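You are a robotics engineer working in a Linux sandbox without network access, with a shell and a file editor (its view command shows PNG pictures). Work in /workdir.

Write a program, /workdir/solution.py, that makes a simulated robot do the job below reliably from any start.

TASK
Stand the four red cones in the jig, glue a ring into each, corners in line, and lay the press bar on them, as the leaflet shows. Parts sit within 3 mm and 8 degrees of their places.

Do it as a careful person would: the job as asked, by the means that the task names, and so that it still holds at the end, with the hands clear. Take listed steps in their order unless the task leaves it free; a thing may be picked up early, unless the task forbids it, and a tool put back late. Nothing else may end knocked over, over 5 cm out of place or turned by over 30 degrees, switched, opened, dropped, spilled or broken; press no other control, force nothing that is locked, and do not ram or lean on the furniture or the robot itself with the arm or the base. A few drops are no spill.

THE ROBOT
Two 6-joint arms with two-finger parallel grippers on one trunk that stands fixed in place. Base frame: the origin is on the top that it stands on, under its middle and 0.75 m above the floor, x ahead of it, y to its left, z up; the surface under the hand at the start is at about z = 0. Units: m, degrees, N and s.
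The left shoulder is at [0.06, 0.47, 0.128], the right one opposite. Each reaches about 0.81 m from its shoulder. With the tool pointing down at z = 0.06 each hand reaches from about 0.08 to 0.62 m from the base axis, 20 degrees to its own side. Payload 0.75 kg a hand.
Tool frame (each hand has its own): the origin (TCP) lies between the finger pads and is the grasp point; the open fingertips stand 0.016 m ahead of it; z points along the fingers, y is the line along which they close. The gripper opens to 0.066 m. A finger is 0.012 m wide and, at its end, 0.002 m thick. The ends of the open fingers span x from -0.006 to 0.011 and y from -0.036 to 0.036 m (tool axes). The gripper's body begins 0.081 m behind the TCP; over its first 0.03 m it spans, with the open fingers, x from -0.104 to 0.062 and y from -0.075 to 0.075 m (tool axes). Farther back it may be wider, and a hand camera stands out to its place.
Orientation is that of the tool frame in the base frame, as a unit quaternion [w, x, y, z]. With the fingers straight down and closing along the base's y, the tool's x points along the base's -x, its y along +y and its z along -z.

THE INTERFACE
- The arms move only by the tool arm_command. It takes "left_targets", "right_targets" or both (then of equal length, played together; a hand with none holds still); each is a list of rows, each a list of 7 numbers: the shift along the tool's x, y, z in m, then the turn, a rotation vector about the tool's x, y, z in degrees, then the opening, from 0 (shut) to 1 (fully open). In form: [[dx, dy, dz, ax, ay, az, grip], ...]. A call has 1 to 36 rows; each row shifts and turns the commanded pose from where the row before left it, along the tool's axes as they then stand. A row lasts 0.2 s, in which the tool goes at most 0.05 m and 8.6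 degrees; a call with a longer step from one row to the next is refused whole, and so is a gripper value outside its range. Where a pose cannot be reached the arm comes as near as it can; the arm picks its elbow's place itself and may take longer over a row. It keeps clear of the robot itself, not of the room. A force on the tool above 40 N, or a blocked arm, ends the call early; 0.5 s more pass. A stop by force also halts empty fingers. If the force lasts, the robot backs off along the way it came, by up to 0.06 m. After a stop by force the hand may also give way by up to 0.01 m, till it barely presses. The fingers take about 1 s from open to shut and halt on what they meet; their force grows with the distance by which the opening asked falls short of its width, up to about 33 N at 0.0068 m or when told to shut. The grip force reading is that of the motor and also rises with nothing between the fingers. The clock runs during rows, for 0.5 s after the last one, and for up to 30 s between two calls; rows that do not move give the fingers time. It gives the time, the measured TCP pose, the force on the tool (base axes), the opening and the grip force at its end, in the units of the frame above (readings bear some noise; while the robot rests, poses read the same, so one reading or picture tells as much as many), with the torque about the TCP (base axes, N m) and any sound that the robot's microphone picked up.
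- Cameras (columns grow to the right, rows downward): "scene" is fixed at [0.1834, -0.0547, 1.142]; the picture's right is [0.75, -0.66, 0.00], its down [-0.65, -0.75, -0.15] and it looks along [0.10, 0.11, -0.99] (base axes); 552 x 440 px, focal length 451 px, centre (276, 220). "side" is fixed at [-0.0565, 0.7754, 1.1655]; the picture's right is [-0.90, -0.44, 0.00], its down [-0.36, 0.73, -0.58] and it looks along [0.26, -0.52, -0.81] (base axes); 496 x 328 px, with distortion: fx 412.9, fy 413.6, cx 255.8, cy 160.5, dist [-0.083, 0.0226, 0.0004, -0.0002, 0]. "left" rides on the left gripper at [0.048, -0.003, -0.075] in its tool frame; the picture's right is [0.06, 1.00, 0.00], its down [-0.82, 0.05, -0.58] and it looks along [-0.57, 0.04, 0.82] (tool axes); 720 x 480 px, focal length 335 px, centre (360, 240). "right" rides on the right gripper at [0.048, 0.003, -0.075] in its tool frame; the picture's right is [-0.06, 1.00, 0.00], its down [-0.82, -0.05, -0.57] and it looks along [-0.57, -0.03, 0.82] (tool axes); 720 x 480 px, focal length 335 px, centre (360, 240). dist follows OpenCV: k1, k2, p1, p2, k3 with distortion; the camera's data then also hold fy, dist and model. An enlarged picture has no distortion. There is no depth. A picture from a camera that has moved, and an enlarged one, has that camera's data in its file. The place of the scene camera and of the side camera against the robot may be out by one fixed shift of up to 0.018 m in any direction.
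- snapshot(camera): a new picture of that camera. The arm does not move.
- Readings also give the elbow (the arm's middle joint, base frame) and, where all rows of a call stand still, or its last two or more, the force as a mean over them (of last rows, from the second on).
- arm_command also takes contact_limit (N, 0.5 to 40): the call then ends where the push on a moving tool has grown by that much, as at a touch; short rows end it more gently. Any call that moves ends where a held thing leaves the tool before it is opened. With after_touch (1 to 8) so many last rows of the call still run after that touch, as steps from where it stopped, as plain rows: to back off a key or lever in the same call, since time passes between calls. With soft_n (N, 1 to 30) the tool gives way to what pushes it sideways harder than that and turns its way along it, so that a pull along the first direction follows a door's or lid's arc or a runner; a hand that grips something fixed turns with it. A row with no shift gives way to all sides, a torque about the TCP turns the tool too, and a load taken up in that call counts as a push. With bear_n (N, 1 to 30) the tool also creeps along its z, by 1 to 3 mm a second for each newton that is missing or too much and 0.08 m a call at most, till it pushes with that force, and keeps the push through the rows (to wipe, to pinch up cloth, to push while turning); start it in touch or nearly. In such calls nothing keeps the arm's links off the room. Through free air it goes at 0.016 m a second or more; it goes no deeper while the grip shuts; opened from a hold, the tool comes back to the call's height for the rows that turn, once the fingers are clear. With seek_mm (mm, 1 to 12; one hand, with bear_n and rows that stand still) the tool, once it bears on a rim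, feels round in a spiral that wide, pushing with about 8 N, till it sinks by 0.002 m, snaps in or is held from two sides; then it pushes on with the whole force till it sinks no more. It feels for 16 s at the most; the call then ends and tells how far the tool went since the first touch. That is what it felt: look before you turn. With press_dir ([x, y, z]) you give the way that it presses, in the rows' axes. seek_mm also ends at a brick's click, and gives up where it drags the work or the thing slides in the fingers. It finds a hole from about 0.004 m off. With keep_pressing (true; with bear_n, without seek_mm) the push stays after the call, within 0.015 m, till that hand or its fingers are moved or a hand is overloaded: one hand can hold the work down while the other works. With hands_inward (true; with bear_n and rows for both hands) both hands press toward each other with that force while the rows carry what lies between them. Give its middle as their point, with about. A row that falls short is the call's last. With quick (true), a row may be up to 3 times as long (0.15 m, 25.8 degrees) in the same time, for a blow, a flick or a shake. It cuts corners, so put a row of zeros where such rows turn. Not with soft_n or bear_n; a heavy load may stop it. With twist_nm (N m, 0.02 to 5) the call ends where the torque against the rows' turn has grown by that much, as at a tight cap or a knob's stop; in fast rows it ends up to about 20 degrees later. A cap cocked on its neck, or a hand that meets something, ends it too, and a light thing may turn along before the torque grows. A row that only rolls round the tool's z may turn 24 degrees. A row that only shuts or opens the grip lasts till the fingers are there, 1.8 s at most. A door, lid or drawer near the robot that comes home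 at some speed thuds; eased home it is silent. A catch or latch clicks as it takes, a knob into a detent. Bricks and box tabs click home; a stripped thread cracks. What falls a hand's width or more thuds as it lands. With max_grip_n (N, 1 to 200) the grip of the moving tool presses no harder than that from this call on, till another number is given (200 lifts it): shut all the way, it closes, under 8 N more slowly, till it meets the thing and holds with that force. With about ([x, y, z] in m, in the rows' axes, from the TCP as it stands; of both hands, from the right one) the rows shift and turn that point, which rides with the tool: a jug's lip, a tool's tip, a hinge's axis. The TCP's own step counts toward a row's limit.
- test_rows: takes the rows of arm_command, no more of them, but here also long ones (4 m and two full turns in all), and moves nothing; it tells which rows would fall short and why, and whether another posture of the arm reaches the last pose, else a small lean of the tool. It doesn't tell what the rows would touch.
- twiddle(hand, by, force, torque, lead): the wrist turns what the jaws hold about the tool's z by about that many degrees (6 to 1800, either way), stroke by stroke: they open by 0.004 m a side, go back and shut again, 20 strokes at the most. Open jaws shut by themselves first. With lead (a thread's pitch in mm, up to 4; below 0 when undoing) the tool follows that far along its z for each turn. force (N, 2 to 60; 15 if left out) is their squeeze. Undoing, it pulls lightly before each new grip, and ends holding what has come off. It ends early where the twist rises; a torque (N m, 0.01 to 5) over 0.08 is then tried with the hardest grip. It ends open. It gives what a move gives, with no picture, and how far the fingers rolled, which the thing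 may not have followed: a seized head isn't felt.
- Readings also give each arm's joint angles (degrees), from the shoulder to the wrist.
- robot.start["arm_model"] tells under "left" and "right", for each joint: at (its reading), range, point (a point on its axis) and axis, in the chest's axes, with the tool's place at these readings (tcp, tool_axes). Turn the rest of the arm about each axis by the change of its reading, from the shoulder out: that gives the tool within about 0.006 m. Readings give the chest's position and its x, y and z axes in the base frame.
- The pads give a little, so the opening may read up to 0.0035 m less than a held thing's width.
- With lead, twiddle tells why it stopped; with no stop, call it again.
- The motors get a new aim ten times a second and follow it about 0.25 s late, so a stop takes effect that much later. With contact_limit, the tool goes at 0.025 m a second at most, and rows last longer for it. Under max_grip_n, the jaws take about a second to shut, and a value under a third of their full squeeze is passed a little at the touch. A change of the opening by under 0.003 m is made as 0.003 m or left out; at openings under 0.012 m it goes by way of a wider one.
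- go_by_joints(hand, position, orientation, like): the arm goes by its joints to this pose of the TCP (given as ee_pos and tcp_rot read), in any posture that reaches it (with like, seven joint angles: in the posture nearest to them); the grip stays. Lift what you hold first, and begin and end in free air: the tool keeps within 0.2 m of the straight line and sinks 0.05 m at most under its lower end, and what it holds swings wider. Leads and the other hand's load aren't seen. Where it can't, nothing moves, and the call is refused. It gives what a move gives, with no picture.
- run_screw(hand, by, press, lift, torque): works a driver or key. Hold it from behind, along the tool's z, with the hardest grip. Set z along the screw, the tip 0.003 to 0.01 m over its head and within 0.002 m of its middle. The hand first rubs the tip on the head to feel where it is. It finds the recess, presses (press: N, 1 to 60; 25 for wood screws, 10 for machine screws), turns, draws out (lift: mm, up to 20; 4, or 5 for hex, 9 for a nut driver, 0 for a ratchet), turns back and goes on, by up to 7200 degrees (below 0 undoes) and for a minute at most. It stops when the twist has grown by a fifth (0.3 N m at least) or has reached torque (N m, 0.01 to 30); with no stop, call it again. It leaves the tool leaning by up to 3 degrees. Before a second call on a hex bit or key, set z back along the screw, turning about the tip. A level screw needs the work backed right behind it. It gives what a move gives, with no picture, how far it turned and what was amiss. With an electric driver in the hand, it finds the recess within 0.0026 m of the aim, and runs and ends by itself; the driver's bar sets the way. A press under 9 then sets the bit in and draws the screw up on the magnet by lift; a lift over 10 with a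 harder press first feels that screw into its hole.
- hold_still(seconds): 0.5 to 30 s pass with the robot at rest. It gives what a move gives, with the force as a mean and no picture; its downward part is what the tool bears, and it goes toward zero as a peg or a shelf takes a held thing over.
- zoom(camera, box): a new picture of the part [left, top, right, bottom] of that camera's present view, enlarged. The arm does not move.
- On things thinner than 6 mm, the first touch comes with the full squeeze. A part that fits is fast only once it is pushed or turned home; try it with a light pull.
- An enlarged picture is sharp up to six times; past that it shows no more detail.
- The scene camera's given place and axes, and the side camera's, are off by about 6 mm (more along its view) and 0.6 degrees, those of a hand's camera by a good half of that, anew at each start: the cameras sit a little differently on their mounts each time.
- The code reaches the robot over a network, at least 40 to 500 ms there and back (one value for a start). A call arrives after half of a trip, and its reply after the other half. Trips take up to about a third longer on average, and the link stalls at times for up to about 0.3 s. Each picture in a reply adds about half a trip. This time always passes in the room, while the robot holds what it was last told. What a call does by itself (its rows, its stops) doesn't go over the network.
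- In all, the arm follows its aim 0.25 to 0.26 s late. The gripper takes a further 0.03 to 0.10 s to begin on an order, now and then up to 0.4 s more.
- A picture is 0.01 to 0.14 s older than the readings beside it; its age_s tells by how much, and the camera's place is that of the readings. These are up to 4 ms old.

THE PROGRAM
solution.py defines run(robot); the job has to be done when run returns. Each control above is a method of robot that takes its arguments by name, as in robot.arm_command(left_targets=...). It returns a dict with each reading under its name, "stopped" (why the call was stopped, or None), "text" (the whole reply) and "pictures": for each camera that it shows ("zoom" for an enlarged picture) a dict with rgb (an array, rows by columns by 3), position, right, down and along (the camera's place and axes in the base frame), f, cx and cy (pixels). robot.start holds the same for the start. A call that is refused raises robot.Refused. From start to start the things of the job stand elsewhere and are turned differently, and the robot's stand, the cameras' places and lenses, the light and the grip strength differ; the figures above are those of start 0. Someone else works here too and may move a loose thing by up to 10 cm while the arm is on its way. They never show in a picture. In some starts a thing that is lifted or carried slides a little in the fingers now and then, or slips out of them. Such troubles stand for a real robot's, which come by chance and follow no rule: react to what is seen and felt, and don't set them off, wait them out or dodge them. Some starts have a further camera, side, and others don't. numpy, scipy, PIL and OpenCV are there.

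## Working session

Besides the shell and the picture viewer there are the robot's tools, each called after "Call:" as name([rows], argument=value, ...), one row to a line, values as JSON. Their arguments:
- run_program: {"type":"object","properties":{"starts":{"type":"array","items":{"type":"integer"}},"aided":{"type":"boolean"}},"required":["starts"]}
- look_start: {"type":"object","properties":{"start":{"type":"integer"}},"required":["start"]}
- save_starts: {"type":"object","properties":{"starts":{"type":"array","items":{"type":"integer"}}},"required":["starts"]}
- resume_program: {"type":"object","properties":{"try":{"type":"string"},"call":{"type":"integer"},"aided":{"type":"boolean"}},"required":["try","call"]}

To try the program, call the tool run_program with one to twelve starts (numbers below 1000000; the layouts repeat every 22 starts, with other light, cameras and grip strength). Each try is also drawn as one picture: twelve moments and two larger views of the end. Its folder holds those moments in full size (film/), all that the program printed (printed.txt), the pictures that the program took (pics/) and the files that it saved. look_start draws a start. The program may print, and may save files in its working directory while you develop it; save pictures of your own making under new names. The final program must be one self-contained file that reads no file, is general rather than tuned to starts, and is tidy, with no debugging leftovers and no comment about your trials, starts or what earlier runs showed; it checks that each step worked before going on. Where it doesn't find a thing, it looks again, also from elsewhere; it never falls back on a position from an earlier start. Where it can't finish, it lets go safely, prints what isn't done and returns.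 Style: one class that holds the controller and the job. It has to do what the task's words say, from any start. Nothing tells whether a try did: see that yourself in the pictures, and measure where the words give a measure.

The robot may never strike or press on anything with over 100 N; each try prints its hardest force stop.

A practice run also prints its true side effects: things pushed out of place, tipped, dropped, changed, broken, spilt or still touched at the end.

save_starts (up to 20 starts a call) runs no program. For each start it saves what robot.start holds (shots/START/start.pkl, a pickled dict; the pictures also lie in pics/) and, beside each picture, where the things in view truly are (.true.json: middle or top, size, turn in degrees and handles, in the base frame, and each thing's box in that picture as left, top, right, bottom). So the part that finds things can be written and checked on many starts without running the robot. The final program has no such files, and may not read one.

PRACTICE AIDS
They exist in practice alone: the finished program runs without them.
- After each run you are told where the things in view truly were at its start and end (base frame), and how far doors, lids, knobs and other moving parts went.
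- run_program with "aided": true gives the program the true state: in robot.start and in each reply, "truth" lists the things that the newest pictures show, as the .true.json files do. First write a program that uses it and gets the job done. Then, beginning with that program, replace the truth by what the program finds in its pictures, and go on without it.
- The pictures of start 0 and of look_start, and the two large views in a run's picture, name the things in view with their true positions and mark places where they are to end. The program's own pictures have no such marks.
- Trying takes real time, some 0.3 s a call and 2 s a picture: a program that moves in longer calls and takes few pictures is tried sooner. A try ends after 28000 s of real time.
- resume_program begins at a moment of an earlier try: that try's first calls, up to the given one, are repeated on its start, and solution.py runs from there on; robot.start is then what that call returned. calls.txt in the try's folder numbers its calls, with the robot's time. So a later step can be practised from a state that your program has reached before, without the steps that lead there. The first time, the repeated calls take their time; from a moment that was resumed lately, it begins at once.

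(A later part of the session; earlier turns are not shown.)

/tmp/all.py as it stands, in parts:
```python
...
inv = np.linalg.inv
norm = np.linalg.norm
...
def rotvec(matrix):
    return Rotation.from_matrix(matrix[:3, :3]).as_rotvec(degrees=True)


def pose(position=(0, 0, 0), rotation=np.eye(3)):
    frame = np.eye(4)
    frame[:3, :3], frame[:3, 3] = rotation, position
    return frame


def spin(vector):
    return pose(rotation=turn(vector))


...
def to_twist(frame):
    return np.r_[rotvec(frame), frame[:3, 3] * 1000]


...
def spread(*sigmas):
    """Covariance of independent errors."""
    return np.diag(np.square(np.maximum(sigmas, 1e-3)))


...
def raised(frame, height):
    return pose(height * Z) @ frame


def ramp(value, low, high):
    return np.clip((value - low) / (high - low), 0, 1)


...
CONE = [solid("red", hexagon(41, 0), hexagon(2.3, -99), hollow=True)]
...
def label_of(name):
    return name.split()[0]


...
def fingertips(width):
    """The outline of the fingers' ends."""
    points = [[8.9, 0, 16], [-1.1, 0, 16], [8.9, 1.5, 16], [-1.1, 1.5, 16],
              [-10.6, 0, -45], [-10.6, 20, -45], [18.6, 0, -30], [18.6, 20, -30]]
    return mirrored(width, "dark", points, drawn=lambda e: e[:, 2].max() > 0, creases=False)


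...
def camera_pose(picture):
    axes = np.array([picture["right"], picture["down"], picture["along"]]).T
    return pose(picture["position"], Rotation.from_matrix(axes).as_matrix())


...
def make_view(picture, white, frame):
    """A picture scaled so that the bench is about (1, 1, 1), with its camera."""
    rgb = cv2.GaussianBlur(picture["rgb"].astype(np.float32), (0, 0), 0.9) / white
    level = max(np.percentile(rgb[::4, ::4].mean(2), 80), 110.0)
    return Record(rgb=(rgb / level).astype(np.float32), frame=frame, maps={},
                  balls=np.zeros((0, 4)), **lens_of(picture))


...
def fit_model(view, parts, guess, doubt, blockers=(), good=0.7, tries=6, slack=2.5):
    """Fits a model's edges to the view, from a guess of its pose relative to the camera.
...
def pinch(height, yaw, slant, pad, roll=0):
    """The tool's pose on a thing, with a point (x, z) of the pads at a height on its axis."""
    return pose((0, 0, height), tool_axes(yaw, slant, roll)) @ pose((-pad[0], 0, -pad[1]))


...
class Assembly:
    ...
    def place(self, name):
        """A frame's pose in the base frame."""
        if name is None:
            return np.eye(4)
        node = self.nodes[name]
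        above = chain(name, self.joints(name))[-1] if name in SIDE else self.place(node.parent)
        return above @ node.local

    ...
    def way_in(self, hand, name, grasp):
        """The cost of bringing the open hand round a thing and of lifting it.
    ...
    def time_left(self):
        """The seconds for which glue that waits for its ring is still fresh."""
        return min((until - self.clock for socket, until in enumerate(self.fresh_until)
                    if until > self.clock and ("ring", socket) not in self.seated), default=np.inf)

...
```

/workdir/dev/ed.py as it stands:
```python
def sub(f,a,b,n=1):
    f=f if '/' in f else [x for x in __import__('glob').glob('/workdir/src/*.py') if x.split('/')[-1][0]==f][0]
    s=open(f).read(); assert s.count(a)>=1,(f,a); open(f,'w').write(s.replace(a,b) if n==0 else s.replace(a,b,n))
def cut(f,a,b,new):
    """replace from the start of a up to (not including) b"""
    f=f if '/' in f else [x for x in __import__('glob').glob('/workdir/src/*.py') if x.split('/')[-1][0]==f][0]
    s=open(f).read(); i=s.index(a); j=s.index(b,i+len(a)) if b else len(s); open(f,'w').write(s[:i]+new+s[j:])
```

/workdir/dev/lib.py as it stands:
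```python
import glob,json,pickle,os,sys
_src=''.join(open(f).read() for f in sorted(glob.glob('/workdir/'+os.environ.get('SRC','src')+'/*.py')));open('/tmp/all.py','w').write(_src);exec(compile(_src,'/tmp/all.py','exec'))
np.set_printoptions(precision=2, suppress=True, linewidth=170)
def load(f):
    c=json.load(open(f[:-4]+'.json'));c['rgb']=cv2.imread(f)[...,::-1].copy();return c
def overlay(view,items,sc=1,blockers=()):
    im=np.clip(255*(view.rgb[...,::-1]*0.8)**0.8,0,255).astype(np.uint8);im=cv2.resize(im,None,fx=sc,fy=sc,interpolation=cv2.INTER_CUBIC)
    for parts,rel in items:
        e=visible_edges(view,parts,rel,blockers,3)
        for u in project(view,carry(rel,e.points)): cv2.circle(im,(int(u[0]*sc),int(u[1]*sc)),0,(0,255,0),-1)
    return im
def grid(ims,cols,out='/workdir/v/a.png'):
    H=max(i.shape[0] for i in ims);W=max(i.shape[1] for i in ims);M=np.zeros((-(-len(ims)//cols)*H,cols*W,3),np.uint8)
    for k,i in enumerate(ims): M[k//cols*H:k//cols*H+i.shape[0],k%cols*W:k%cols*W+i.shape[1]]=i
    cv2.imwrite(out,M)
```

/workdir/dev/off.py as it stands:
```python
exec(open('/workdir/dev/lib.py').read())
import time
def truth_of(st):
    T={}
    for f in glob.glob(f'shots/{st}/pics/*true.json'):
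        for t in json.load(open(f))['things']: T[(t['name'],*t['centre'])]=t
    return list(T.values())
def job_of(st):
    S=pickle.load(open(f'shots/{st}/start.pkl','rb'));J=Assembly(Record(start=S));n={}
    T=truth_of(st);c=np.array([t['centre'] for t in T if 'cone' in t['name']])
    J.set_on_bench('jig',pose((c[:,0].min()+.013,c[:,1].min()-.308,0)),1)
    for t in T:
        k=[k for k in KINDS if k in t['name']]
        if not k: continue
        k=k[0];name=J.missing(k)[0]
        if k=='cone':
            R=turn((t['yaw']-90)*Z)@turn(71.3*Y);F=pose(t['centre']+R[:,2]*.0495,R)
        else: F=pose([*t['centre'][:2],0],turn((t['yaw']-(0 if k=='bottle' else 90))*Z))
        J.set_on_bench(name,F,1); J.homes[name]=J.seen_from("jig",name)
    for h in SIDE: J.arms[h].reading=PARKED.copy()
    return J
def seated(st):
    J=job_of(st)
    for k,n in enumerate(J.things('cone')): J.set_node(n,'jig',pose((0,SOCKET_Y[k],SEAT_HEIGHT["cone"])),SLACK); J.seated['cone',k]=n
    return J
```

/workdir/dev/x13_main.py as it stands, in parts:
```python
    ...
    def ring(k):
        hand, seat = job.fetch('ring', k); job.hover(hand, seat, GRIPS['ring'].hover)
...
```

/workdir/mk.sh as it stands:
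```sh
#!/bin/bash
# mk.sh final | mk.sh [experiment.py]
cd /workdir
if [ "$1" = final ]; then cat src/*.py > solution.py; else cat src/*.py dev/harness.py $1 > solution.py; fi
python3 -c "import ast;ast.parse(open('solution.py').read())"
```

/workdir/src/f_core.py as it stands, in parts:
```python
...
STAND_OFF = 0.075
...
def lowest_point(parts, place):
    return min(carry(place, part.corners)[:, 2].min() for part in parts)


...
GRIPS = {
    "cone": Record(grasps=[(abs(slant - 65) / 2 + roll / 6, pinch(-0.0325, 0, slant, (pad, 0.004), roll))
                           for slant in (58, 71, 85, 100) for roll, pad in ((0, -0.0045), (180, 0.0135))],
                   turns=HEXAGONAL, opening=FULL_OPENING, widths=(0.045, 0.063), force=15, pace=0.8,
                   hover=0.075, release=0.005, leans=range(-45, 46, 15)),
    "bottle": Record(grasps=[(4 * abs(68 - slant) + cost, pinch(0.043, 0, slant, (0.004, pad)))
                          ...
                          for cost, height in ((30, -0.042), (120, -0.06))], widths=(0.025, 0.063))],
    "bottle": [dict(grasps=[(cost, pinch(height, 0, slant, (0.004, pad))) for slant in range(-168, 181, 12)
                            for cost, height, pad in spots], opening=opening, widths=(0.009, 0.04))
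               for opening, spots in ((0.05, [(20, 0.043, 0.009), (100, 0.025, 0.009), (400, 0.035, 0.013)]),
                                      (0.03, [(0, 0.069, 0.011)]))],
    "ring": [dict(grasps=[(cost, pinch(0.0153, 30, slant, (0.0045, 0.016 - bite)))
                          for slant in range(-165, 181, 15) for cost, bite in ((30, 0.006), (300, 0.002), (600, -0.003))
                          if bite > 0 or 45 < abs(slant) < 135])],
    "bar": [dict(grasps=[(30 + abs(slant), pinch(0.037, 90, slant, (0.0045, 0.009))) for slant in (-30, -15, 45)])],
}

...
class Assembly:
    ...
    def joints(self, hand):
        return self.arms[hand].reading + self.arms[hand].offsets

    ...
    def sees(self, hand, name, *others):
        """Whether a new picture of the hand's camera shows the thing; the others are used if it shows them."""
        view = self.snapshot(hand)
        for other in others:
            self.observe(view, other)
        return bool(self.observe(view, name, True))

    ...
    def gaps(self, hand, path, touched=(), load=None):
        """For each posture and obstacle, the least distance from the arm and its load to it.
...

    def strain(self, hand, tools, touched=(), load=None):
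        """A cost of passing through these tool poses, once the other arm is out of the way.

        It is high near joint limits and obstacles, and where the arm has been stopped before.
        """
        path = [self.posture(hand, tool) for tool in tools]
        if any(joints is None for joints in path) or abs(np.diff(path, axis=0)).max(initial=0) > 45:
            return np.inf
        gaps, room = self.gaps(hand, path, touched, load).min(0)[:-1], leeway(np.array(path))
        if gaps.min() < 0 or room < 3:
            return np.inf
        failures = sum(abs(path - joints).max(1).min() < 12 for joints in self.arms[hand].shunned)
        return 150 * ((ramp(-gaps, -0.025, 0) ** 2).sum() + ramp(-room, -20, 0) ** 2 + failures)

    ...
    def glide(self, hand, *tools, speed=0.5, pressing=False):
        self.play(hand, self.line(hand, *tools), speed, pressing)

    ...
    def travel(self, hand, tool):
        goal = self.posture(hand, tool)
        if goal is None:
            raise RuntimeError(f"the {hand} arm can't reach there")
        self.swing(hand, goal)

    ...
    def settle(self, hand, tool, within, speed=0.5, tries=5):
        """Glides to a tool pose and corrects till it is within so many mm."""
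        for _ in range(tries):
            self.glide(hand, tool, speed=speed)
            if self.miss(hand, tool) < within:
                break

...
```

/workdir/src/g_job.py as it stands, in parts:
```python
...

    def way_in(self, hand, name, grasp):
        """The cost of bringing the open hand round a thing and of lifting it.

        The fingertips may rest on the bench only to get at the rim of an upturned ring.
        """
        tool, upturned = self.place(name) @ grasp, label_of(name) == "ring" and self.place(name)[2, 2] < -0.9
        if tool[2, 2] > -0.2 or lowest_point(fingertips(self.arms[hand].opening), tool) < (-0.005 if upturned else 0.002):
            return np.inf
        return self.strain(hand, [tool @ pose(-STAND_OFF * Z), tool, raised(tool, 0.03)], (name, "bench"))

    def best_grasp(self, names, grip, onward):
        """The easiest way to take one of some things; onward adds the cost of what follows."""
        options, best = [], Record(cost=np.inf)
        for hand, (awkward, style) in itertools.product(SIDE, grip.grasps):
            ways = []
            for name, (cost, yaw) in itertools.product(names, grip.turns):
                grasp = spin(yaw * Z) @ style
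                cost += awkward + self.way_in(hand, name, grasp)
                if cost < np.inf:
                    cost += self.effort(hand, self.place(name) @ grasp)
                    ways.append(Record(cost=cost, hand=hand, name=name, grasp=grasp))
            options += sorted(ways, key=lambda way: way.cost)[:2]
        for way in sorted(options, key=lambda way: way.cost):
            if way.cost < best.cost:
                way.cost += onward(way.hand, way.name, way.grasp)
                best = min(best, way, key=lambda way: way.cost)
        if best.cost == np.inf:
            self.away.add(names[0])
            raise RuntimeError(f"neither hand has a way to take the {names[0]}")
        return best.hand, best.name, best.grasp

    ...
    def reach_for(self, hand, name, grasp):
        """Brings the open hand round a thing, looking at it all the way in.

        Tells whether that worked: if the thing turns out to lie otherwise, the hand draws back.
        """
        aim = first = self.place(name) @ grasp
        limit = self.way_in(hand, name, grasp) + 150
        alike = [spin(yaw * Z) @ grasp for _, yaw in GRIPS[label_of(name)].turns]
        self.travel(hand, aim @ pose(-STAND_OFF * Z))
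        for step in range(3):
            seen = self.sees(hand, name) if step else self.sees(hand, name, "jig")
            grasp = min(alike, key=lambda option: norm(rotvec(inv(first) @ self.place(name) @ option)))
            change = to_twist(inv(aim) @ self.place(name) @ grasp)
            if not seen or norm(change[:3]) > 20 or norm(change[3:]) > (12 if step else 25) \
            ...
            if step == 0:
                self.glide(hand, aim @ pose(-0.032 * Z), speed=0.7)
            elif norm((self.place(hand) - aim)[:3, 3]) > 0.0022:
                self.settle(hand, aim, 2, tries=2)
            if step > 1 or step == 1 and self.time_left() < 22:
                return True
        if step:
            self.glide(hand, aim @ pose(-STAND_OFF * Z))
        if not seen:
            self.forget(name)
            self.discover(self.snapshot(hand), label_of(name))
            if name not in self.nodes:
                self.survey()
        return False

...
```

```bash
cd /workdir; for x in "2 292" "2 335" "5 196" "7 213" "8 394" "9 194" "10 180"; do set -- $x; echo "== $x"; ./lg 043_start$1 190 | awk -v n=$2 '{ if (match($0,/^\[[0-9]+/)) {k=substr($0,2,RLENGTH-1)+0; if (k>=n && k<=n+24) print}}' | grep -E "grasp|grip|TROUBLE|RESULT|fit .* bottle|MISS .* bottle|FOUND" | head -14; done
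```

```text
== 2 292
[292 544s] fit right bottle sh 0.74 n 86 odd 9 d [-4.4 4.6 -6.2 -17.4 -10.3 1.6] local truth err [2.62 -0.95 2.44] yaw 116.0 tilt 82 
[292 544s] grasp right bottle [383.36 -89.62 10.96] head 167 slant 37 on thing 108 at 62 tips 3 cpu 1.3
[294 548s] fit right bottle sh 0.82 n 112 odd 14 d [-0.9 -1.4 6.9 1.4 -1.3 1.] local truth err [1.93 -1.22 2.19] yaw 116.0 tilt 82 
[296 551s] fit right bottle sh 0.83 n 141 odd 5 d [1.1 -1.2 -0.2 0.3 0.6 -0.5] local truth err [1.72 -0.78 1.5] yaw 116.0 tilt 82 
[299 554s] fit right bottle sh 0.76 n 156 odd 1 d [0.3 -0.2 0.8 -0.1 -0.1 -0.1] local truth err [1.71 -0.6 1.15] yaw 116.0 tilt 82 
[300 556s] !! TROUBLE neither hand has a way to take the bottle
[303 562s] fit scene bottle sh 0.69 n 18 odd 0 d [0. -0. -0. -0.1 -0.1 -0.] local 
[304 565s] grip left 0.05 {} 0.0497 0.1
[305 566s] grip right 0.05 {} 0.0504 0.0
[305 566s] grasp right bottle [383.45 -91.02 10.02] head -161 slant 16 on thing 96 at 20 tips 5 cpu 2.2
[307 572s] fit right bottle sh 0.67 n 65 odd 1 d [0.1 -0.4 0.1 0.2 -0. 0.4] local truth err [1.32 -0.44 1.14] yaw 116.0 tilt 82 
[309 575s] fit right bottle sh 0.75 n 88 odd 1 d [0.2 -0.1 -0. 0.5 -0.2 0.5] local truth err [1.25 -0.58 1.15] yaw 116.0 tilt 82 
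[311 577s] fit right bottle sh 0.79 n 117 odd 0 d [-0.1 0. -0.1 -0.4 0.2 -0.1] local truth err [1.22 -0.55 1.25] yaw 116.0 tilt 82 
[312 578s] grip right 0 {'max_grip_n': 19} 0.0315 20.8
== 2 335
[335 637s] grasp right bottle [416.39 -308.21 9.56] head 130 slant 39 on thing 48 at 79 tips 6 cpu 0.6
[337 639s] fit right bottle sh 0.78 n 87 odd 0 d [-0. -0.1 0.2 0.3 0.2 -0.2] local truth err [1.48 0.84 2.38] yaw -139.0 tilt 91 
[339 641s] fit right bottle sh 0.80 n 108 odd 0 d [-0. 0. 0.4 -0.2 -0.1 -0.] local truth err [1.46 0.83 2.37] yaw -139.0 tilt 91 
[341 642s] fit right bottle sh 0.76 n 132 odd 1 d [-0.1 0.2 0.9 -0.2 -0.5 0.1] local truth err [1.49 0.8 2.14] yaw -139.0 tilt 91 
[342 644s] grip right 0 {'max_grip_n': 19} 0.0145 20.7
[344 646s] fit right bottle sh 0.79 n 118 odd 4 d [-1.7 0.8 -4. -0.7 -1.8 0.5] local [-81.5 -111.4 33.4 52.6 -2.1 58.7] truth err [1.89 -0.57 1.19] yaw -138.0 tilt 92 
[346 650s] fit right bottle sh 0.77 n 116 odd 1 d [-0.2 -0.1 -1.4 0.1 -0.1 -0.2] local [-80.1 -112.4 32.6 52.7 -2. 59.] truth err [-1.57 0.2 1.34] yaw -90.0 tilt 5 
[348 654s] grip right 0.03 {} 0.0306 0.1
[350 657s] fit scene bottle sh 0.70 n 28 odd 0 d [0. 0. -0. -0.7 -1.9 0.1] local truth err [4.13 -1.33 0.] yaw -89.0 tilt 0 
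[350 657s] RESULT bottle OK steps 4 210s [([435.0, -333.0, 54.0], 0, -89.0)]
[351 660s] grip left 0.066 {} 0.066 0.1
[352 661s] grip right 0.066 {} 0.066 0.1
[352 661s] grasp right ring 4 [285.27 -503.56 -0.01] head -4 slant 0 on thing 0 at 27 tips 10 cpu 1.6
[359 670s] grip right 0 {'max_grip_n': 12} 0.057 12.8
== 5 196
[196 424s] fit right bottle sh 0.70 n 78 odd 0 d [0.1 -0. -0. 0.1 -0.3 -0.2] local truth err [-1.89 0.71 -1.25] yaw 144.0 tilt 87 
[196 424s] grasp right bottle [371.56 -165.27 5.63] head 122 slant 29 on thing 72 at 69 tips -6 cpu 0.8
[198 432s] fit right bottle sh 0.70 n 85 odd 0 d [-0.4 -0.3 -0. 0.1 0.6 0.2] local truth err [-1.65 0.47 -0.44] yaw 144.0 tilt 87 
[200 435s] fit right bottle sh 0.71 n 102 odd 0 d [-0.1 -0.1 -0.2 0. 0.9 0.1] local truth err [-1.53 0.16 0.18] yaw 144.0 tilt 87 
[202 437s] fit right bottle sh 0.69 n 120 odd 0 d [0.1 0.2 0.1 -0.2 0.5 0.1] local truth err [-1.52 -0.02 0.42] yaw 144.0 tilt 87 
[203 440s] grip right 0 {'max_grip_n': 19} 0.0146 20.9
[205 442s] fit right bottle sh 0.76 n 87 odd 1 d [0.5 -1.1 -0.4 0.6 0.7 -0.1] local [-95.3 71.6 -68.1 -60.8 -1.9 31.4] truth err [-1.77 -0.09 1.18] yaw 143.0 tilt 87 
[207 449s] fit right bottle sh 0.80 n 89 odd 1 d [0. 0.3 0.7 -0.4 0. 0.] local [-94.6 72.3 -68. -60.8 -1.5 31.3] truth err [-0.99 2.76 3.06] yaw -1.0 tilt 10 
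[210 456s] grip right 0.03 {} 0.0304 0.1
[212 462s] fit scene bottle sh 0.59 n 23 odd 2 d [-0. -0. 0. -2.3 4.9 0.1] local truth err [1.25 4.69 0.] yaw 0.0 tilt 0 
[212 462s] RESULT bottle OK steps 2 119s [([395.0, -278.0, 54.0], 0, 0.0)]
[213 465s] grip left 0.066 {} 0.0657 0.0
[214 467s] grip right 0.066 {} 0.066 0.0
[214 467s] grasp right bottle [396.26 -273.29 0.] head 73 slant 68 on thing 68 at 48 tips 34 cpu 6.1
== 7 213
[213 372s] grasp right bottle [305.91 -288.99 12.71] head -2 slant 42 on thing 48 at 73 tips 5 cpu 0.8
[215 374s] fit right bottle sh 0.80 n 72 odd 0 d [0. -0. 0.2 0. -0. 0.] local truth err [-1.92 -1.18 2.25] yaw 90.0 tilt 91 
[217 377s] fit right bottle sh 0.81 n 83 odd 0 d [0. -0. 0.4 0.1 -0.3 0.1] local truth err [-1.91 -1.19 2.18] yaw 90.0 tilt 91 
[219 378s] fit right bottle sh 0.66 n 66 odd 0 d [0.1 0. 0. -0.2 -0.2 0.] local truth err [-1.91 -1.19 2.13] yaw 90.0 tilt 91 
[220 381s] grip right 0 {'max_grip_n': 19} 0.0146 18.9
[222 383s] fit right bottle sh 0.70 n 51 odd 1 d [-0.3 1.1 0. -0.8 -0. -0.1] local [-99.1 99.8 -44.7 -44.6 1.1 56.8] truth err [-4.85 -1.81 2.26] yaw 91.0 tilt 90 
[224 393s] fit right bottle sh 0.75 n 55 odd 0 d [-0.5 0. -0. -0.1 -0.4 -0.] local [-99.5 100.2 -44.4 -44.3 1.2 57.1] truth err [-0.66 -3.04 5.92] yaw -31.0 tilt 2 
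[227 398s] grip right 0.03 {} 0.0294 0.0
[230 404s] fit scene bottle sh 0.87 n 27 odd 0 d [-0. 0. -0. -1.5 -1.5 0.1] local 
[230 404s] RESULT bottle OK steps 2 94s []
[231 406s] grip left 0.066 {} 0.0656 0.0
[232 408s] grip right 0.066 {} 0.0656 0.0
[232 408s] grasp right bottle [478.7 -216.14 0.] head -38 slant 60 on thing 60 at 48 tips 33 cpu 5.2
[234 416s] fit right bottle sh 0.91 n 112 odd 0 d [0.2 0. 0.9 -0.6 1.5 0.5] local truth err [3.49 -3.79 0.01] yaw -33.0 tilt 0 
== 8 394
[394 689s] grip right 0.03 {} 0.0312 0.0
[394 689s] grasp right bottle [251.18 -351.2 15.07] head 84 slant 33 on thing 60 at 71 tips 3 cpu 0.4
[396 693s] fit right bottle sh 0.75 n 82 odd 0 d [0. 0.1 -0.3 0.1 -0.1 0.] local truth err [-5.61 -4.36 2.15] yaw -9.0 tilt 91 
[398 696s] fit right bottle sh 0.81 n 105 odd 1 d [-0.7 0.1 -0.2 -0.3 -0.8 0.3] local truth err [-5.65 -4.5 2.24] yaw -9.0 tilt 91 
[400 698s] fit right bottle sh 0.71 n 102 odd 0 d [-0.1 0. 0. -0. 0.1 -0.] local truth err [-5.65 -4.52 2.3] yaw -9.0 tilt 91 
[401 701s] grip right 0 {'max_grip_n': 19} 0.0144 16.9
[403 702s] fit right bottle sh 0.78 n 78 odd 1 d [-1.3 -0.2 0.3 -0.1 -1.2 0.2] local [-91.3 92. -50.9 -55. -0.3 46.2] truth err [-5.82 -6.2 2.11] yaw -10.0 tilt 91 
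[405 708s] fit right bottle sh 0.81 n 82 odd 0 d [-0.3 -0. 0.2 0.1 -0.3 -0.] local [-91.3 92.3 -50.6 -54.8 -0.4 46.4] truth err [-7.34 -3.04 4.03] yaw 104.0 tilt 2 
[408 713s] grip right 0.03 {} 0.0296 0.1
[411 720s] fit scene bottle sh 0.82 n 32 odd 0 d [-0. -0. -0. -1.4 -0. 0.] local truth err [-4.86 -3.3 0.] yaw 104.0 tilt 0 
[411 720s] RESULT bottle OK steps 2 82s [([367.0, -339.0, 54.0], 0, 104.0)]
[412 723s] grip left 0.036 {} 0.036 0.0
[413 724s] grip right 0.036 {} 0.0356 0.0
[413 724s] grasp left bar [405.75 -23.75 0.02] head -99 slant 28 on thing 28 at 47 tips 29 cpu 0.1
== 9 194
[194 350s] grip right 0.03 {} 0.0301 0.0
[194 350s] grasp right bottle [298.8 -327.05 15.] head 179 slant 12 on thing 84 at 74 tips 1 cpu 0.7
[196 354s] fit right bottle sh 0.78 n 87 odd 0 d [-0.3 -0.1 0.7 0.3 -0.3 -0.2] local truth err [3.01 3.17 1.19] yaw 59.0 tilt 91 
[198 355s] fit right bottle sh 0.77 n 101 odd 0 d [-0.1 -0. 1.1 0.2 -0.4 0.] local truth err [3.06 3.16 1.02] yaw 59.0 tilt 91 
[201 358s] fit right bottle sh 0.81 n 136 odd 1 d [-1. 0.1 1.5 0.1 0.4 -0.6] local truth err [3.12 3.21 2.18] yaw 59.0 tilt 91 
[203 362s] grip right 0 {'max_grip_n': 19} 0.0146 16.6
[205 363s] fit right bottle sh 0.75 n 113 odd 1 d [-0.3 0.8 0.2 -1. -0.1 -0.5] local [-74.3 -73.2 65.9 73.7 -0.7 18.3] truth err [2.07 2.8 1.29] yaw 60.0 tilt 92 
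[207 367s] fit right bottle sh 0.76 n 115 odd 1 d [-0.7 -0. 0. -0.1 -0.3 -0.] local [-74.8 -73.7 65.6 73.7 -0.7 18.7] truth err [2.37 4.86 1.78] yaw 8.0 tilt 9 
[209 371s] grip right 0.03 {} 0.0295 0.1
[212 376s] fit scene bottle sh 0.75 n 30 odd 0 d [-0. 0. 0.1 1.3 -0.7 0.] local truth err [3.56 4.31 0.] yaw 8.0 tilt 0 
[212 376s] RESULT bottle OK steps 2 65s [([385.0, -349.0, 54.0], 0, 8.0)]
[213 378s] grip left 0.066 {} 0.066 0.1
[214 380s] grip right 0.066 {} 0.0657 0.1
[214 380s] grasp right bottle [388.56 -344.69 0.] head 90 slant 68 on thing 68 at 48 tips 34 cpu 7.5
== 10 180
[180 308s] grip right 0.03 {} 0.0304 0.0
[180 308s] grasp right bottle [410.61 -325.14 15.71] head 84 slant 46 on thing 48 at 79 tips 2 cpu 0.9
[182 313s] fit right bottle sh 0.79 n 86 odd 0 d [-0.4 -0.1 -0.4 -0.7 0.5 -0.1] local truth err [7.35 -1.84 2.51] yaw 176.0 tilt 91 
[184 315s] fit right bottle sh 0.76 n 103 odd 0 d [-0.1 0.1 -0.1 -0.2 0.7 -0.3] local truth err [7.19 -1.78 3.09] yaw 176.0 tilt 91 
[186 317s] fit right bottle sh 0.80 n 140 odd 0 d [-0.4 0. -0.4 -0. -0. -0.1] local truth err [7.11 -1.83 3.31] yaw 176.0 tilt 91 
[187 319s] grip right 0 {'max_grip_n': 19} 0.0144 19.4
[189 321s] fit right bottle sh 0.73 n 111 odd 2 d [-1.3 0.8 -0.6 -1.2 0.4 -0.7] local [-99.5 -99.4 41.4 57.8 -1.7 54.9] truth err [7.56 -4.05 4.02] yaw 177.0 tilt 91 
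[191 329s] fit right bottle sh 0.72 n 111 odd 0 d [0.1 -0. -0.8 0. -0.2 -0.3] local [-98.6 -99.9 41.2 57.8 -1.7 55.1] truth err [11.73 -1.09 2.08] yaw 77.0 tilt 1 
[193 333s] grip right 0.03 {} 0.0296 0.2
[198 340s] fit scene bottle sh 0.59 n 24 odd 0 d [0. -0. -0.1 0.1 -1.1 -0.] local truth err [11.49 -1.63 -0.] yaw 77.0 tilt 0 
[198 340s] RESULT bottle OK steps 2 125s [([399.0, -342.0, 54.0], 0, 77.0)]
[199 343s] grip left 0.066 {} 0.0657 0.1
[200 345s] grip right 0.066 {} 0.0654 0.0
[200 345s] grasp right bottle [410.49 -343.63 -0.] head 72 slant 68 on thing 68 at 48 tips 34 cpu 5.6
```

```bash
cd /workdir; for d in runs/0*; do if [ -f $d/log.txt ] && ! grep -q DROP $d/log.txt; then n=$(grep -c "slipped" $d/log.txt); s=$(grep "TROUBLE.*slipped" $d/log.txt | sed 's/.*TROUBLE the \(.*\) slipped.*/\1/' | tr '\n' ','); p=$(grep -c "== pick" $d/log.txt); b=$(grep -c "== lay_bar" $d/log.txt); echo "$(basename $d) picks $p bar $b slips: $s"; fi; done | awk '$3>3' | column -c 200; grep -h "left the tool" runs/04[23]*/log.txt | cut -c1-150 | head
```

```text
   STOP stopped in row 24 (right hand): the held thing left the tool; the commanded pose is now the measured one | time_s: 713.5 / left_ee_pos: [0.288bash: column: command not found
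```

```bash
cd /workdir; for d in runs/0*; do if [ -f $d/log.txt ] && ! grep -q DROP $d/log.txt; then s=$(grep "TROUBLE.*slipped" $d/log.txt | sed 's/.*TROUBLE the \(.*\) slipped.*/\1/' | tr '\n' ','); p=$(grep -c "== pick" $d/log.txt); b=$(grep -c "== lay_bar" $d/log.txt); echo "$(basename $d) p $p b $b $s"; fi; done | awk '$3>3' | paste - - - 
```

```text
010_start4 p 4 b 0 	012_start4 p 4 b 0 	012_start9 p 4 b 0 
013_start18 p 4 b 0 	013_start4 p 4 b 0 	024_start0 p 10 b 1 
024_start12 p 11 b 1 	024_start15 p 13 b 0 	024_start3 p 12 b 0 
024_start6 p 13 b 0 	024_start7 p 11 b 0 	038_start1 p 8 b 0 
038_start10 p 12 b 0 	038_start11 p 15 b 0 	038_start13 p 12 b 0 
038_start14 p 12 b 0 	038_start16 p 10 b 0 	038_start17 p 9 b 0 
038_start8 p 13 b 0 	039_start1 p 13 b 1 	039_start11 p 14 b 1 bottle,
039_start12 p 24 b 0 bottle,	039_start15 p 14 b 1 	039_start19 p 13 b 1 
039_start20 p 18 b 2 ring 1,	039_start21 p 13 b 1 	039_start8 p 13 b 1 
041_start11 p 22 b 0 bottle,	041_start12 p 13 b 1 	041_start20 p 13 b 1 
041_start22 p 13 b 1 	041_start23 p 13 b 1 	041_start24 p 13 b 1 
041_start25 p 13 b 1 	041_start26 p 13 b 1 	041_start27 p 13 b 1 
041_start28 p 14 b 1 bottle,	041_start29 p 13 b 1 	041_start30 p 16 b 0 cone 1,
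```

```bash
cd /workdir; ls runs/043_start6/pics | sed -n 1,200p | grep -E "^06[2-7]"; ls runs/043_start6/cp* | head -5; cat > /tmp/a.py <<'EOF'
exec(open('/workdir/dev/off.py').read())
d='runs/043_start6/pics/'
J=job_of(6)
J.__dict__.update(pickle.load(open(sorted(glob.glob('runs/043_start6/cp_05*'))[-1],'rb')))
import re
for f in sorted(glob.glob(d+'*_left.png')):
    n=int(os.path.basename(f)[:3])
    if not 25<n<40: continue
    p=load(f); C=camera_pose(p); v=make_view(p,J.white['left'],C)
    g=inv(C)@J.place('cone 1')
    fit=fit_model(v,CONE,g,spread(5,5,5,12,12,12),[],good=.95,tries=10)
    if fit.share: print(n,f'{fit.share:.2f}',fit.count,to_twist(inv(J.place('cone 1'))@C@fit.relative),C[:3,3])
EOF
python3 /tmp/a.py; sed -n 55,70p runs/043_start6/calls.txt | cut -c1-150
```

```text
062_right.json
062_right.png
063_scene.json
063_scene.png
064_zoom.json
064_zoom.png
066_right.json
066_right.png
runs/043_start6/cp_045_recover.pkl
runs/043_start6/cp_055_search.pkl
runs/043_start6/cp_059_search.pkl
runs/043_start6/cp_079_search.pkl
runs/043_start6/cp_099_search.pkl
55 64.4 s snapshot
56 78.8 s snapshot
57 79.0 s zoom
58 80.5 s arm_command
59 80.6 s snapshot
60 92.1 s arm_command
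61 97.2 s arm_command
62 97.2 s snapshot
63 99.5 s arm_command
64 99.6 s snapshot
65 102.8 s arm_command
66 103.5 s arm_command
67 103.6 s snapshot
68 106.5 s arm_command
69 106.6 s snapshot
70 106.7 s snapshot
```

```bash
cd /workdir; ls runs/043_start6/pics | grep left.png | head -30 | tr '\n' ' '; cat > /tmp/a.py <<'EOF'
exec(open('/workdir/dev/off.py').read())
d='runs/043_start6/pics/'
J=job_of(6)
J.__dict__.update(pickle.load(open('runs/043_start6/cp_059_search.pkl','rb')))
for f in sorted(glob.glob(d+'*_left.png'))[:16]:
    n=int(os.path.basename(f)[:3])
    p=load(f); C=camera_pose(p); v=make_view(p,J.white['left'],C)
    g=inv(C)@J.place('cone 1')
    fit=fit_model(v,CONE,g,spread(5,5,5,12,12,12),[],good=.95,tries=10)
    if fit.share: print(n,f'{fit.share:.2f}',fit.count,to_twist(inv(J.place('cone 1'))@C@fit.relative),C[:3,3]*1e3)
EOF
python3 /tmp/a.py
```

```text
000_left.png 002_left.png 023_left.png 025_left.png 036_left.png 038_left.png 041_left.png 047_left.png 071_left.png 073_left.png 077_left.png 079_left.png 094_left.png 097_left.png 100_left.png 102_left.png 116_left.png 118_left.png 122_left.png 124_left.png 140_left.png 142_left.png 144_left.png 147_left.png 163_left.png 165_left.png 167_left.png 169_left.png 189_left.png 191_left.png 71 0.81 188 [-2.11 -0.42  0.27  3.67 -2.29  5.21] [ 166.9 -175.6  173.4]
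73 0.87 235 [ -3.    -4.08 -15.04  -0.83   0.57   3.16] [ 184.8 -184.   135.1]
77 0.92 313 [-3.11 -1.7  -8.9   1.18 -0.12  2.91] [ 180.1 -199.7  105.2]
79 0.80 171 [ -1.8   -8.82 -17.74  15.3    0.89  -4.72] [ 189.5 -155.4  166.6]
94 0.86 205 [-1.91 -4.17 -7.56 -4.53 -2.46  5.8 ] [ 159.1 -175.8  172.9]
97 0.90 244 [ -3.03  -3.99 -15.39  -0.89   0.49   3.15] [ 185.4 -184.5  135.6]
100 0.89 303 [-2.9  -1.67 -7.34  0.92 -0.41  2.78] [ 177.8 -199.   105.3]
102 0.82 158 [ -1.85  -8.93 -18.3   25.76   0.62  -8.38] [ 191.1 -155.9  169.5]
```

```bash
cd /workdir; cp -r src src_v5; cat > /tmp/e.py <<'EOF'
exec(open('/workdir/dev/ed.py').read())
cut('g','    def way_in(self, hand, name, grasp):','    def best_grasp','''    def way_in(self, hand, name, grasp, leave=0.0):
        """The cost of bringing the open hand round a thing and of lifting it, brushing by so much leave.

        The fingertips may rest on the bench only to get at the rim of an upturned ring.
        """
        tool = self.place(name) @ grasp
        upturned = label_of(name) == "ring" and self.place(name)[2, 2] < -0.9
        tips = lowest_point(fingertips(self.arms[hand].opening), tool) + 0.005 * upturned
        if tool[2, 2] > -0.2 or tips < 0.0005 - leave:
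            return np.inf
        tools = [tool @ pose(-STAND_OFF * Z), tool, raised(tool, 0.03)]
        return self.strain(hand, tools, (name, "bench"), leave=leave) + 100 * ramp(-tips, -0.003, 0)

''')
cut('g','        aim = first = self.place(name) @ grasp','        if not seen:','''        arm, first = self.arms[hand], self.place(name) @ grasp
        aim, limit = first, self.way_in(hand, name, grasp) + 200
        alike = [spin(yaw * Z) @ grasp for _, yaw in GRIPS[label_of(name)].turns]
        self.travel(hand, aim @ pose(-STAND_OFF * Z))
        for step in range(3):
            seen = self.sees(hand, name) if step else self.sees(hand, name, "jig")
            grasp = min(alike, key=lambda option: norm(rotvec(inv(first) @ self.place(name) @ option)))
            change = to_twist(inv(aim) @ self.place(name) @ grasp)
            if not seen or norm(change[:3]) > 20 or norm(change[3:]) > (12 if step else 25) \\
                    or self.way_in(hand, name, grasp, 0.001 + 0.001 * step) > limit:
                break
            aim = self.place(name) @ grasp
            lift = max(0, 0.002 - lowest_point(fingertips(arm.opening), aim))
            if step == 0:
                self.glide(hand, aim @ pose(-0.032 * Z), speed=0.7)
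            elif norm((self.place(hand) - raised(aim, lift))[:3, 3]) > 0.0022:
                self.settle(hand, raised(aim, lift), 2, tries=2)
            if step > 1 or step == 1 and self.time_left() < 22:
                if lift > 0.001:
                    self.glide(hand, raised(self.place(hand), -lift), speed=0.3)
                return True
        if step:
            arm.shunned.append(self.joints(hand))
            self.glide(hand, aim @ pose(-STAND_OFF * Z))
''')
sub('f','def strain(self, hand, tools, touched=(), load=None):','def strain(self, hand, tools, touched=(), load=None, leave=0.0):')
sub('f','if gaps.min() < 0 or room < 3:','if gaps.min() < -leave or room < 3:')
sub('f','''               for opening, spots in ((0.05, [(20, 0.043, 0.009), (100, 0.025, 0.009), (400, 0.035, 0.013)]),
                                      (0.03, [(0, 0.069, 0.011)]))],''','''               for opening, spots in ((0.05, [(20, 0.043, 0.009), (100, 0.025, 0.009), (400, 0.035, 0.013)]),
                                      (0.03, [(0, 0.069, 0.011)]),
                                      (0.023, [(0, 0.069, 0.011), (100, 0.069, 0.0132)]))],''')
EOF
python3 /tmp/e.py; grep -n "turns=" src/f_core.py; export OMP_NUM_THREADS=1; (python3 dev/gap.py 14 1 > /tmp/g1.txt & python3 dev/gap.py 14 2 > /tmp/g2.txt; wait); cat /tmp/g1.txt /tmp/g2.txt
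```

```text
88:                   turns=HEXAGONAL, opening=FULL_OPENING, widths=(0.045, 0.063), force=15, pace=0.8,
92:                     turns=[(60 * abs(np.sin(2 * yaw)) + 50 * abs(np.sin(yaw)), np.degrees(yaw))
96:                   turns=HEXAGONAL, opening=FULL_OPENING, widths=(0.052, 0.061), force=12, pace=1.1,
100:                  turns=[(0, 0), (0, 180)], opening=0.036, widths=(0.014, 0.023), force=200, pace=0.7,
[72, 24, 48] styles
18 jig [ 74. -96.] head 94 r sl 16/84 z 32 in 518 rest 659 up 90 | r sl 23/108 z 69 in 377 rest 654 up 90 | r sl 31/84 z 74 in 203 rest 692 up 10 cpu 8.3
38 jig [-63.   6.] head -96 NONE | NONE | r sl 41/60 z 72 in 183 rest 217 up 0 cpu 7.0
3 jig [  64. -172.] head 84 NONE | NONE | NONE cpu 6.8
15 jig [  70. -109.] head 87 r sl 16/84 z 40 in 589 rest 1078 up 10 | NONE | l sl 35/72 z 77 in 276 rest 1171 up 0 cpu 7.2
8 jig [74. 82.] head -78 NONE | NONE | r sl 30/60 z 72 in 334 rest 444 up 0 cpu 6.5
11 jig [74. -8.] head 93 NONE | NONE | NONE cpu 6.5
11 jig [71. 34.] head -103 NONE | NONE | NONE cpu 6.7
30 jig [ -64. -203.] head -96 r sl 16/84 z 32 in 256 rest 461 up 90 | r sl 42/48 z 73 in 141 rest 289 up 0 | r sl 44/48 z 73 in 155 rest 179 up 0 cpu 7.8
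1 jig [  67. -118.] head 75 NONE | r sl 16/96 z 64 in 467 rest 705 up 90 | r sl 16/96 z 64 in 412 rest 705 up 90 cpu 7.2
13 jig [ -70. -166.] head 91 NONE | r sl 23/72 z 76 in 344 rest 541 up 0 | r sl 41/60 z 79 in 199 rest 257 up 0 cpu 6.9
20 jig [  71. -148.] head 101 NONE | NONE | r sl 44/132 z 63 in 336 rest 480 up 90 cpu 7.4
22 jig [-72. 140.] head -79 l sl 30/120 z 24 in 327 rest 7583 up 90 | NONE | r sl 35/72 z 69 in 219 rest 748 up 0 cpu 7.9
7 jig [ -60. -227.] head 75 r sl 6/96 z 28 in 188 rest 1369 up 90 | NONE | r sl 31/84 z 74 in 342 rest 822 up 10 cpu 8.7
33 jig [  61. -137.] head -103 NONE | NONE | NONE cpu 6.1
10 of 14
[72, 24, 48] styles
33 jig [57. 28.] head -95 NONE | NONE | NONE cpu 6.8
11 jig [ -56. -112.] head 86 NONE | NONE | r sl 31/84 z 74 in 285 rest 315 up 10 cpu 7.3
8 jig [64. 58.] head -94 NONE | NONE | l sl 41/120 z 66 in 381 rest 7578 up 90 cpu 7.5
22 jig [-74.  64.] head -91 NONE | r sl 23/72 z 69 in 283 rest 799 up 5 | r sl 41/60 z 79 in 139 rest 369 up 0 cpu 9.0
15 jig [ 65. 153.] head -80 NONE | l sl 23/72 z 69 in 375 rest 1920 up 10 | l sl 35/72 z 77 in 250 rest 1321 up 0 cpu 8.5
7 jig [-73. -28.] head 78 NONE | r sl 55/144 z 62 in 451 rest 1000 up 90 | r sl 41/120 z 59 in 199 rest 908 up 90 cpu 7.7
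22 jig [-59. 150.] head 72 NONE | NONE | r sl 41/120 z 59 in 437 rest 1268 up 90 cpu 8.8
4 jig [ 68. -55.] head 99 NONE | NONE | r sl 44/132 z 65 in 472 rest 634 up 90 cpu 6.9
23 jig [ 64. 154.] head 76 NONE | l sl 42/48 z 79 in 99 rest 5804 up 0 | l sl 42/48 z 79 in 66 rest 5789 up 0 cpu 16.1
23 jig [65. 68.] head 81 NONE | NONE | r sl 35/108 z 61 in 343 rest 547 up 90 cpu 7.8
25 jig [  57. -213.] head 106 NONE | NONE | NONE cpu 6.5
20 jig [67. 99.] head -78 NONE | NONE | NONE cpu 6.4
15 jig [ -58. -152.] head -99 NONE | r sl 23/72 z 76 in 491 rest 600 up 0 | r sl 33/60 z 78 in 354 rest 476 up 0 cpu 7.9
31 jig [  72. -187.] head -91 r sl 16/84 z 40 in 422 rest 905 up 10 | r sl 42/48 z 79 in 162 rest 88 up 0 | r sl 44/48 z 73 in 120 rest 21 up 0 cpu 7.3
11 of 14
```

```bash
cd /workdir; cat > /tmp/e.py <<'EOF'
exec(open('/workdir/dev/ed.py').read())
cut('f','    "bottle": [dict(grasps=[(cost, pinch(height, 0, slant, (0.004, pad)))','    "ring": [dict(','''    "bottle": [dict(grasps=[(cost, pinch(height, 0, slant, (0.004, pad)))
                            for slant in range(-168, 181, 12) for cost, height, pad in spots],
                    opening=opening, widths=(0.009, 0.04), **changes)
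               for opening, spots, changes in (
                   (0.05, [(20, 0.043, 0.009), (100, 0.025, 0.009), (400, 0.035, 0.013)], {}),
                   (0.03, [(0, 0.069, 0.011)], {}),
                   (0.023, [(0, 0.069, 0.011), (100, 0.069, 0.0132)],
                    dict(turns=[(0, yaw) for yaw in np.arange(0, 360, 7.5)])))],
''')
EOF
python3 /tmp/e.py; export OMP_NUM_THREADS=1; (python3 dev/gap.py 14 2 > /tmp/g2.txt & python3 dev/dry.py /tmp/cases.pkl 0.15 31 32 > /tmp/g1.txt; wait); tail -15 /tmp/g2.txt | cut -c1-150; cat /tmp/g1.txt; ./mk.sh
```

```text
33 jig [57. 28.] head -95 NONE | NONE | r sl 23/84 z 74 in 489 rest 321 up 10 cpu 9.0
11 jig [ -56. -112.] head 86 NONE | NONE | r sl 38/84 z 74 in 236 rest 323 up 10 cpu 9.5
8 jig [64. 58.] head -94 NONE | NONE | r sl 29/72 z 76 in 540 rest 359 up 0 cpu 9.0
22 jig [-74.  64.] head -91 NONE | r sl 23/72 z 69 in 283 rest 799 up 5 | r sl 41/60 z 79 in 139 rest 369 up 0 cpu 11.9
15 jig [ 65. 153.] head -80 NONE | l sl 23/72 z 69 in 375 rest 1920 up 10 | l sl 35/72 z 77 in 250 rest 1321 up 0 cpu 12.2
7 jig [-73. -28.] head 78 NONE | r sl 55/144 z 62 in 451 rest 1000 up 90 | r sl 23/84 z 74 in 365 rest 715 up 10 cpu 9.9
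22 jig [-59. 150.] head 72 NONE | NONE | r sl 41/120 z 59 in 437 rest 1268 up 90 cpu 13.5
4 jig [ 68. -55.] head 99 NONE | NONE | r sl 23/96 z 72 in 329 rest 611 up 90 cpu 10.3
23 jig [ 64. 154.] head 76 NONE | l sl 42/48 z 79 in 99 rest 5804 up 0 | l sl 42/48 z 79 in 66 rest 5789 up 0 cpu 18.5
23 jig [65. 68.] head 81 NONE | NONE | r sl 35/108 z 61 in 343 rest 547 up 90 cpu 11.4
25 jig [  57. -213.] head 106 NONE | NONE | r sl 23/96 z 64 in 376 rest 683 up 90 cpu 9.0
20 jig [67. 99.] head -78 NONE | NONE | NONE cpu 8.5
15 jig [ -58. -152.] head -99 NONE | r sl 23/72 z 76 in 491 rest 600 up 0 | r sl 54/36 z 76 in 307 rest 479 up 0 cpu 10.2
31 jig [  72. -187.] head -91 r sl 16/84 z 40 in 422 rest 905 up 10 | r sl 42/48 z 79 in 162 rest 88 up 0 | r sl 43/48 z 73 in 70 rest 34 up 0 cpu 9.0
13 of 14
31 time 484 calls 269 cpu 53 ages [34, 36, 33, 32]
32 time 479 calls 268 cpu 46 ages [32, 33, 35, 34]
  empty  n  30 rows 17/34 cpu 0.2/1.3 gap 22/12 top 234/381 side 19/95 over 164/404 length 396/747
  cone   n   8 rows 21/26 cpu 0.4/0.8 gap 21/14 top 193/213 side 82/168 over 104/227 length 541/831
  bottle n  16 rows 28/30 cpu 0.4/0.6 gap 18/5 top 224/241 side 37/186 over 257/432 length 435/650
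  ring   n   8 rows 17/25 cpu 0.7/1.7 gap 22/8 top 214/245 side 54/214 over 127/319 length 504/897
  bar    n   2 rows 8/9 cpu 0.1/0.1 gap 23/20 top 242/243 side 2/2 over 240/242 length 240/242
```

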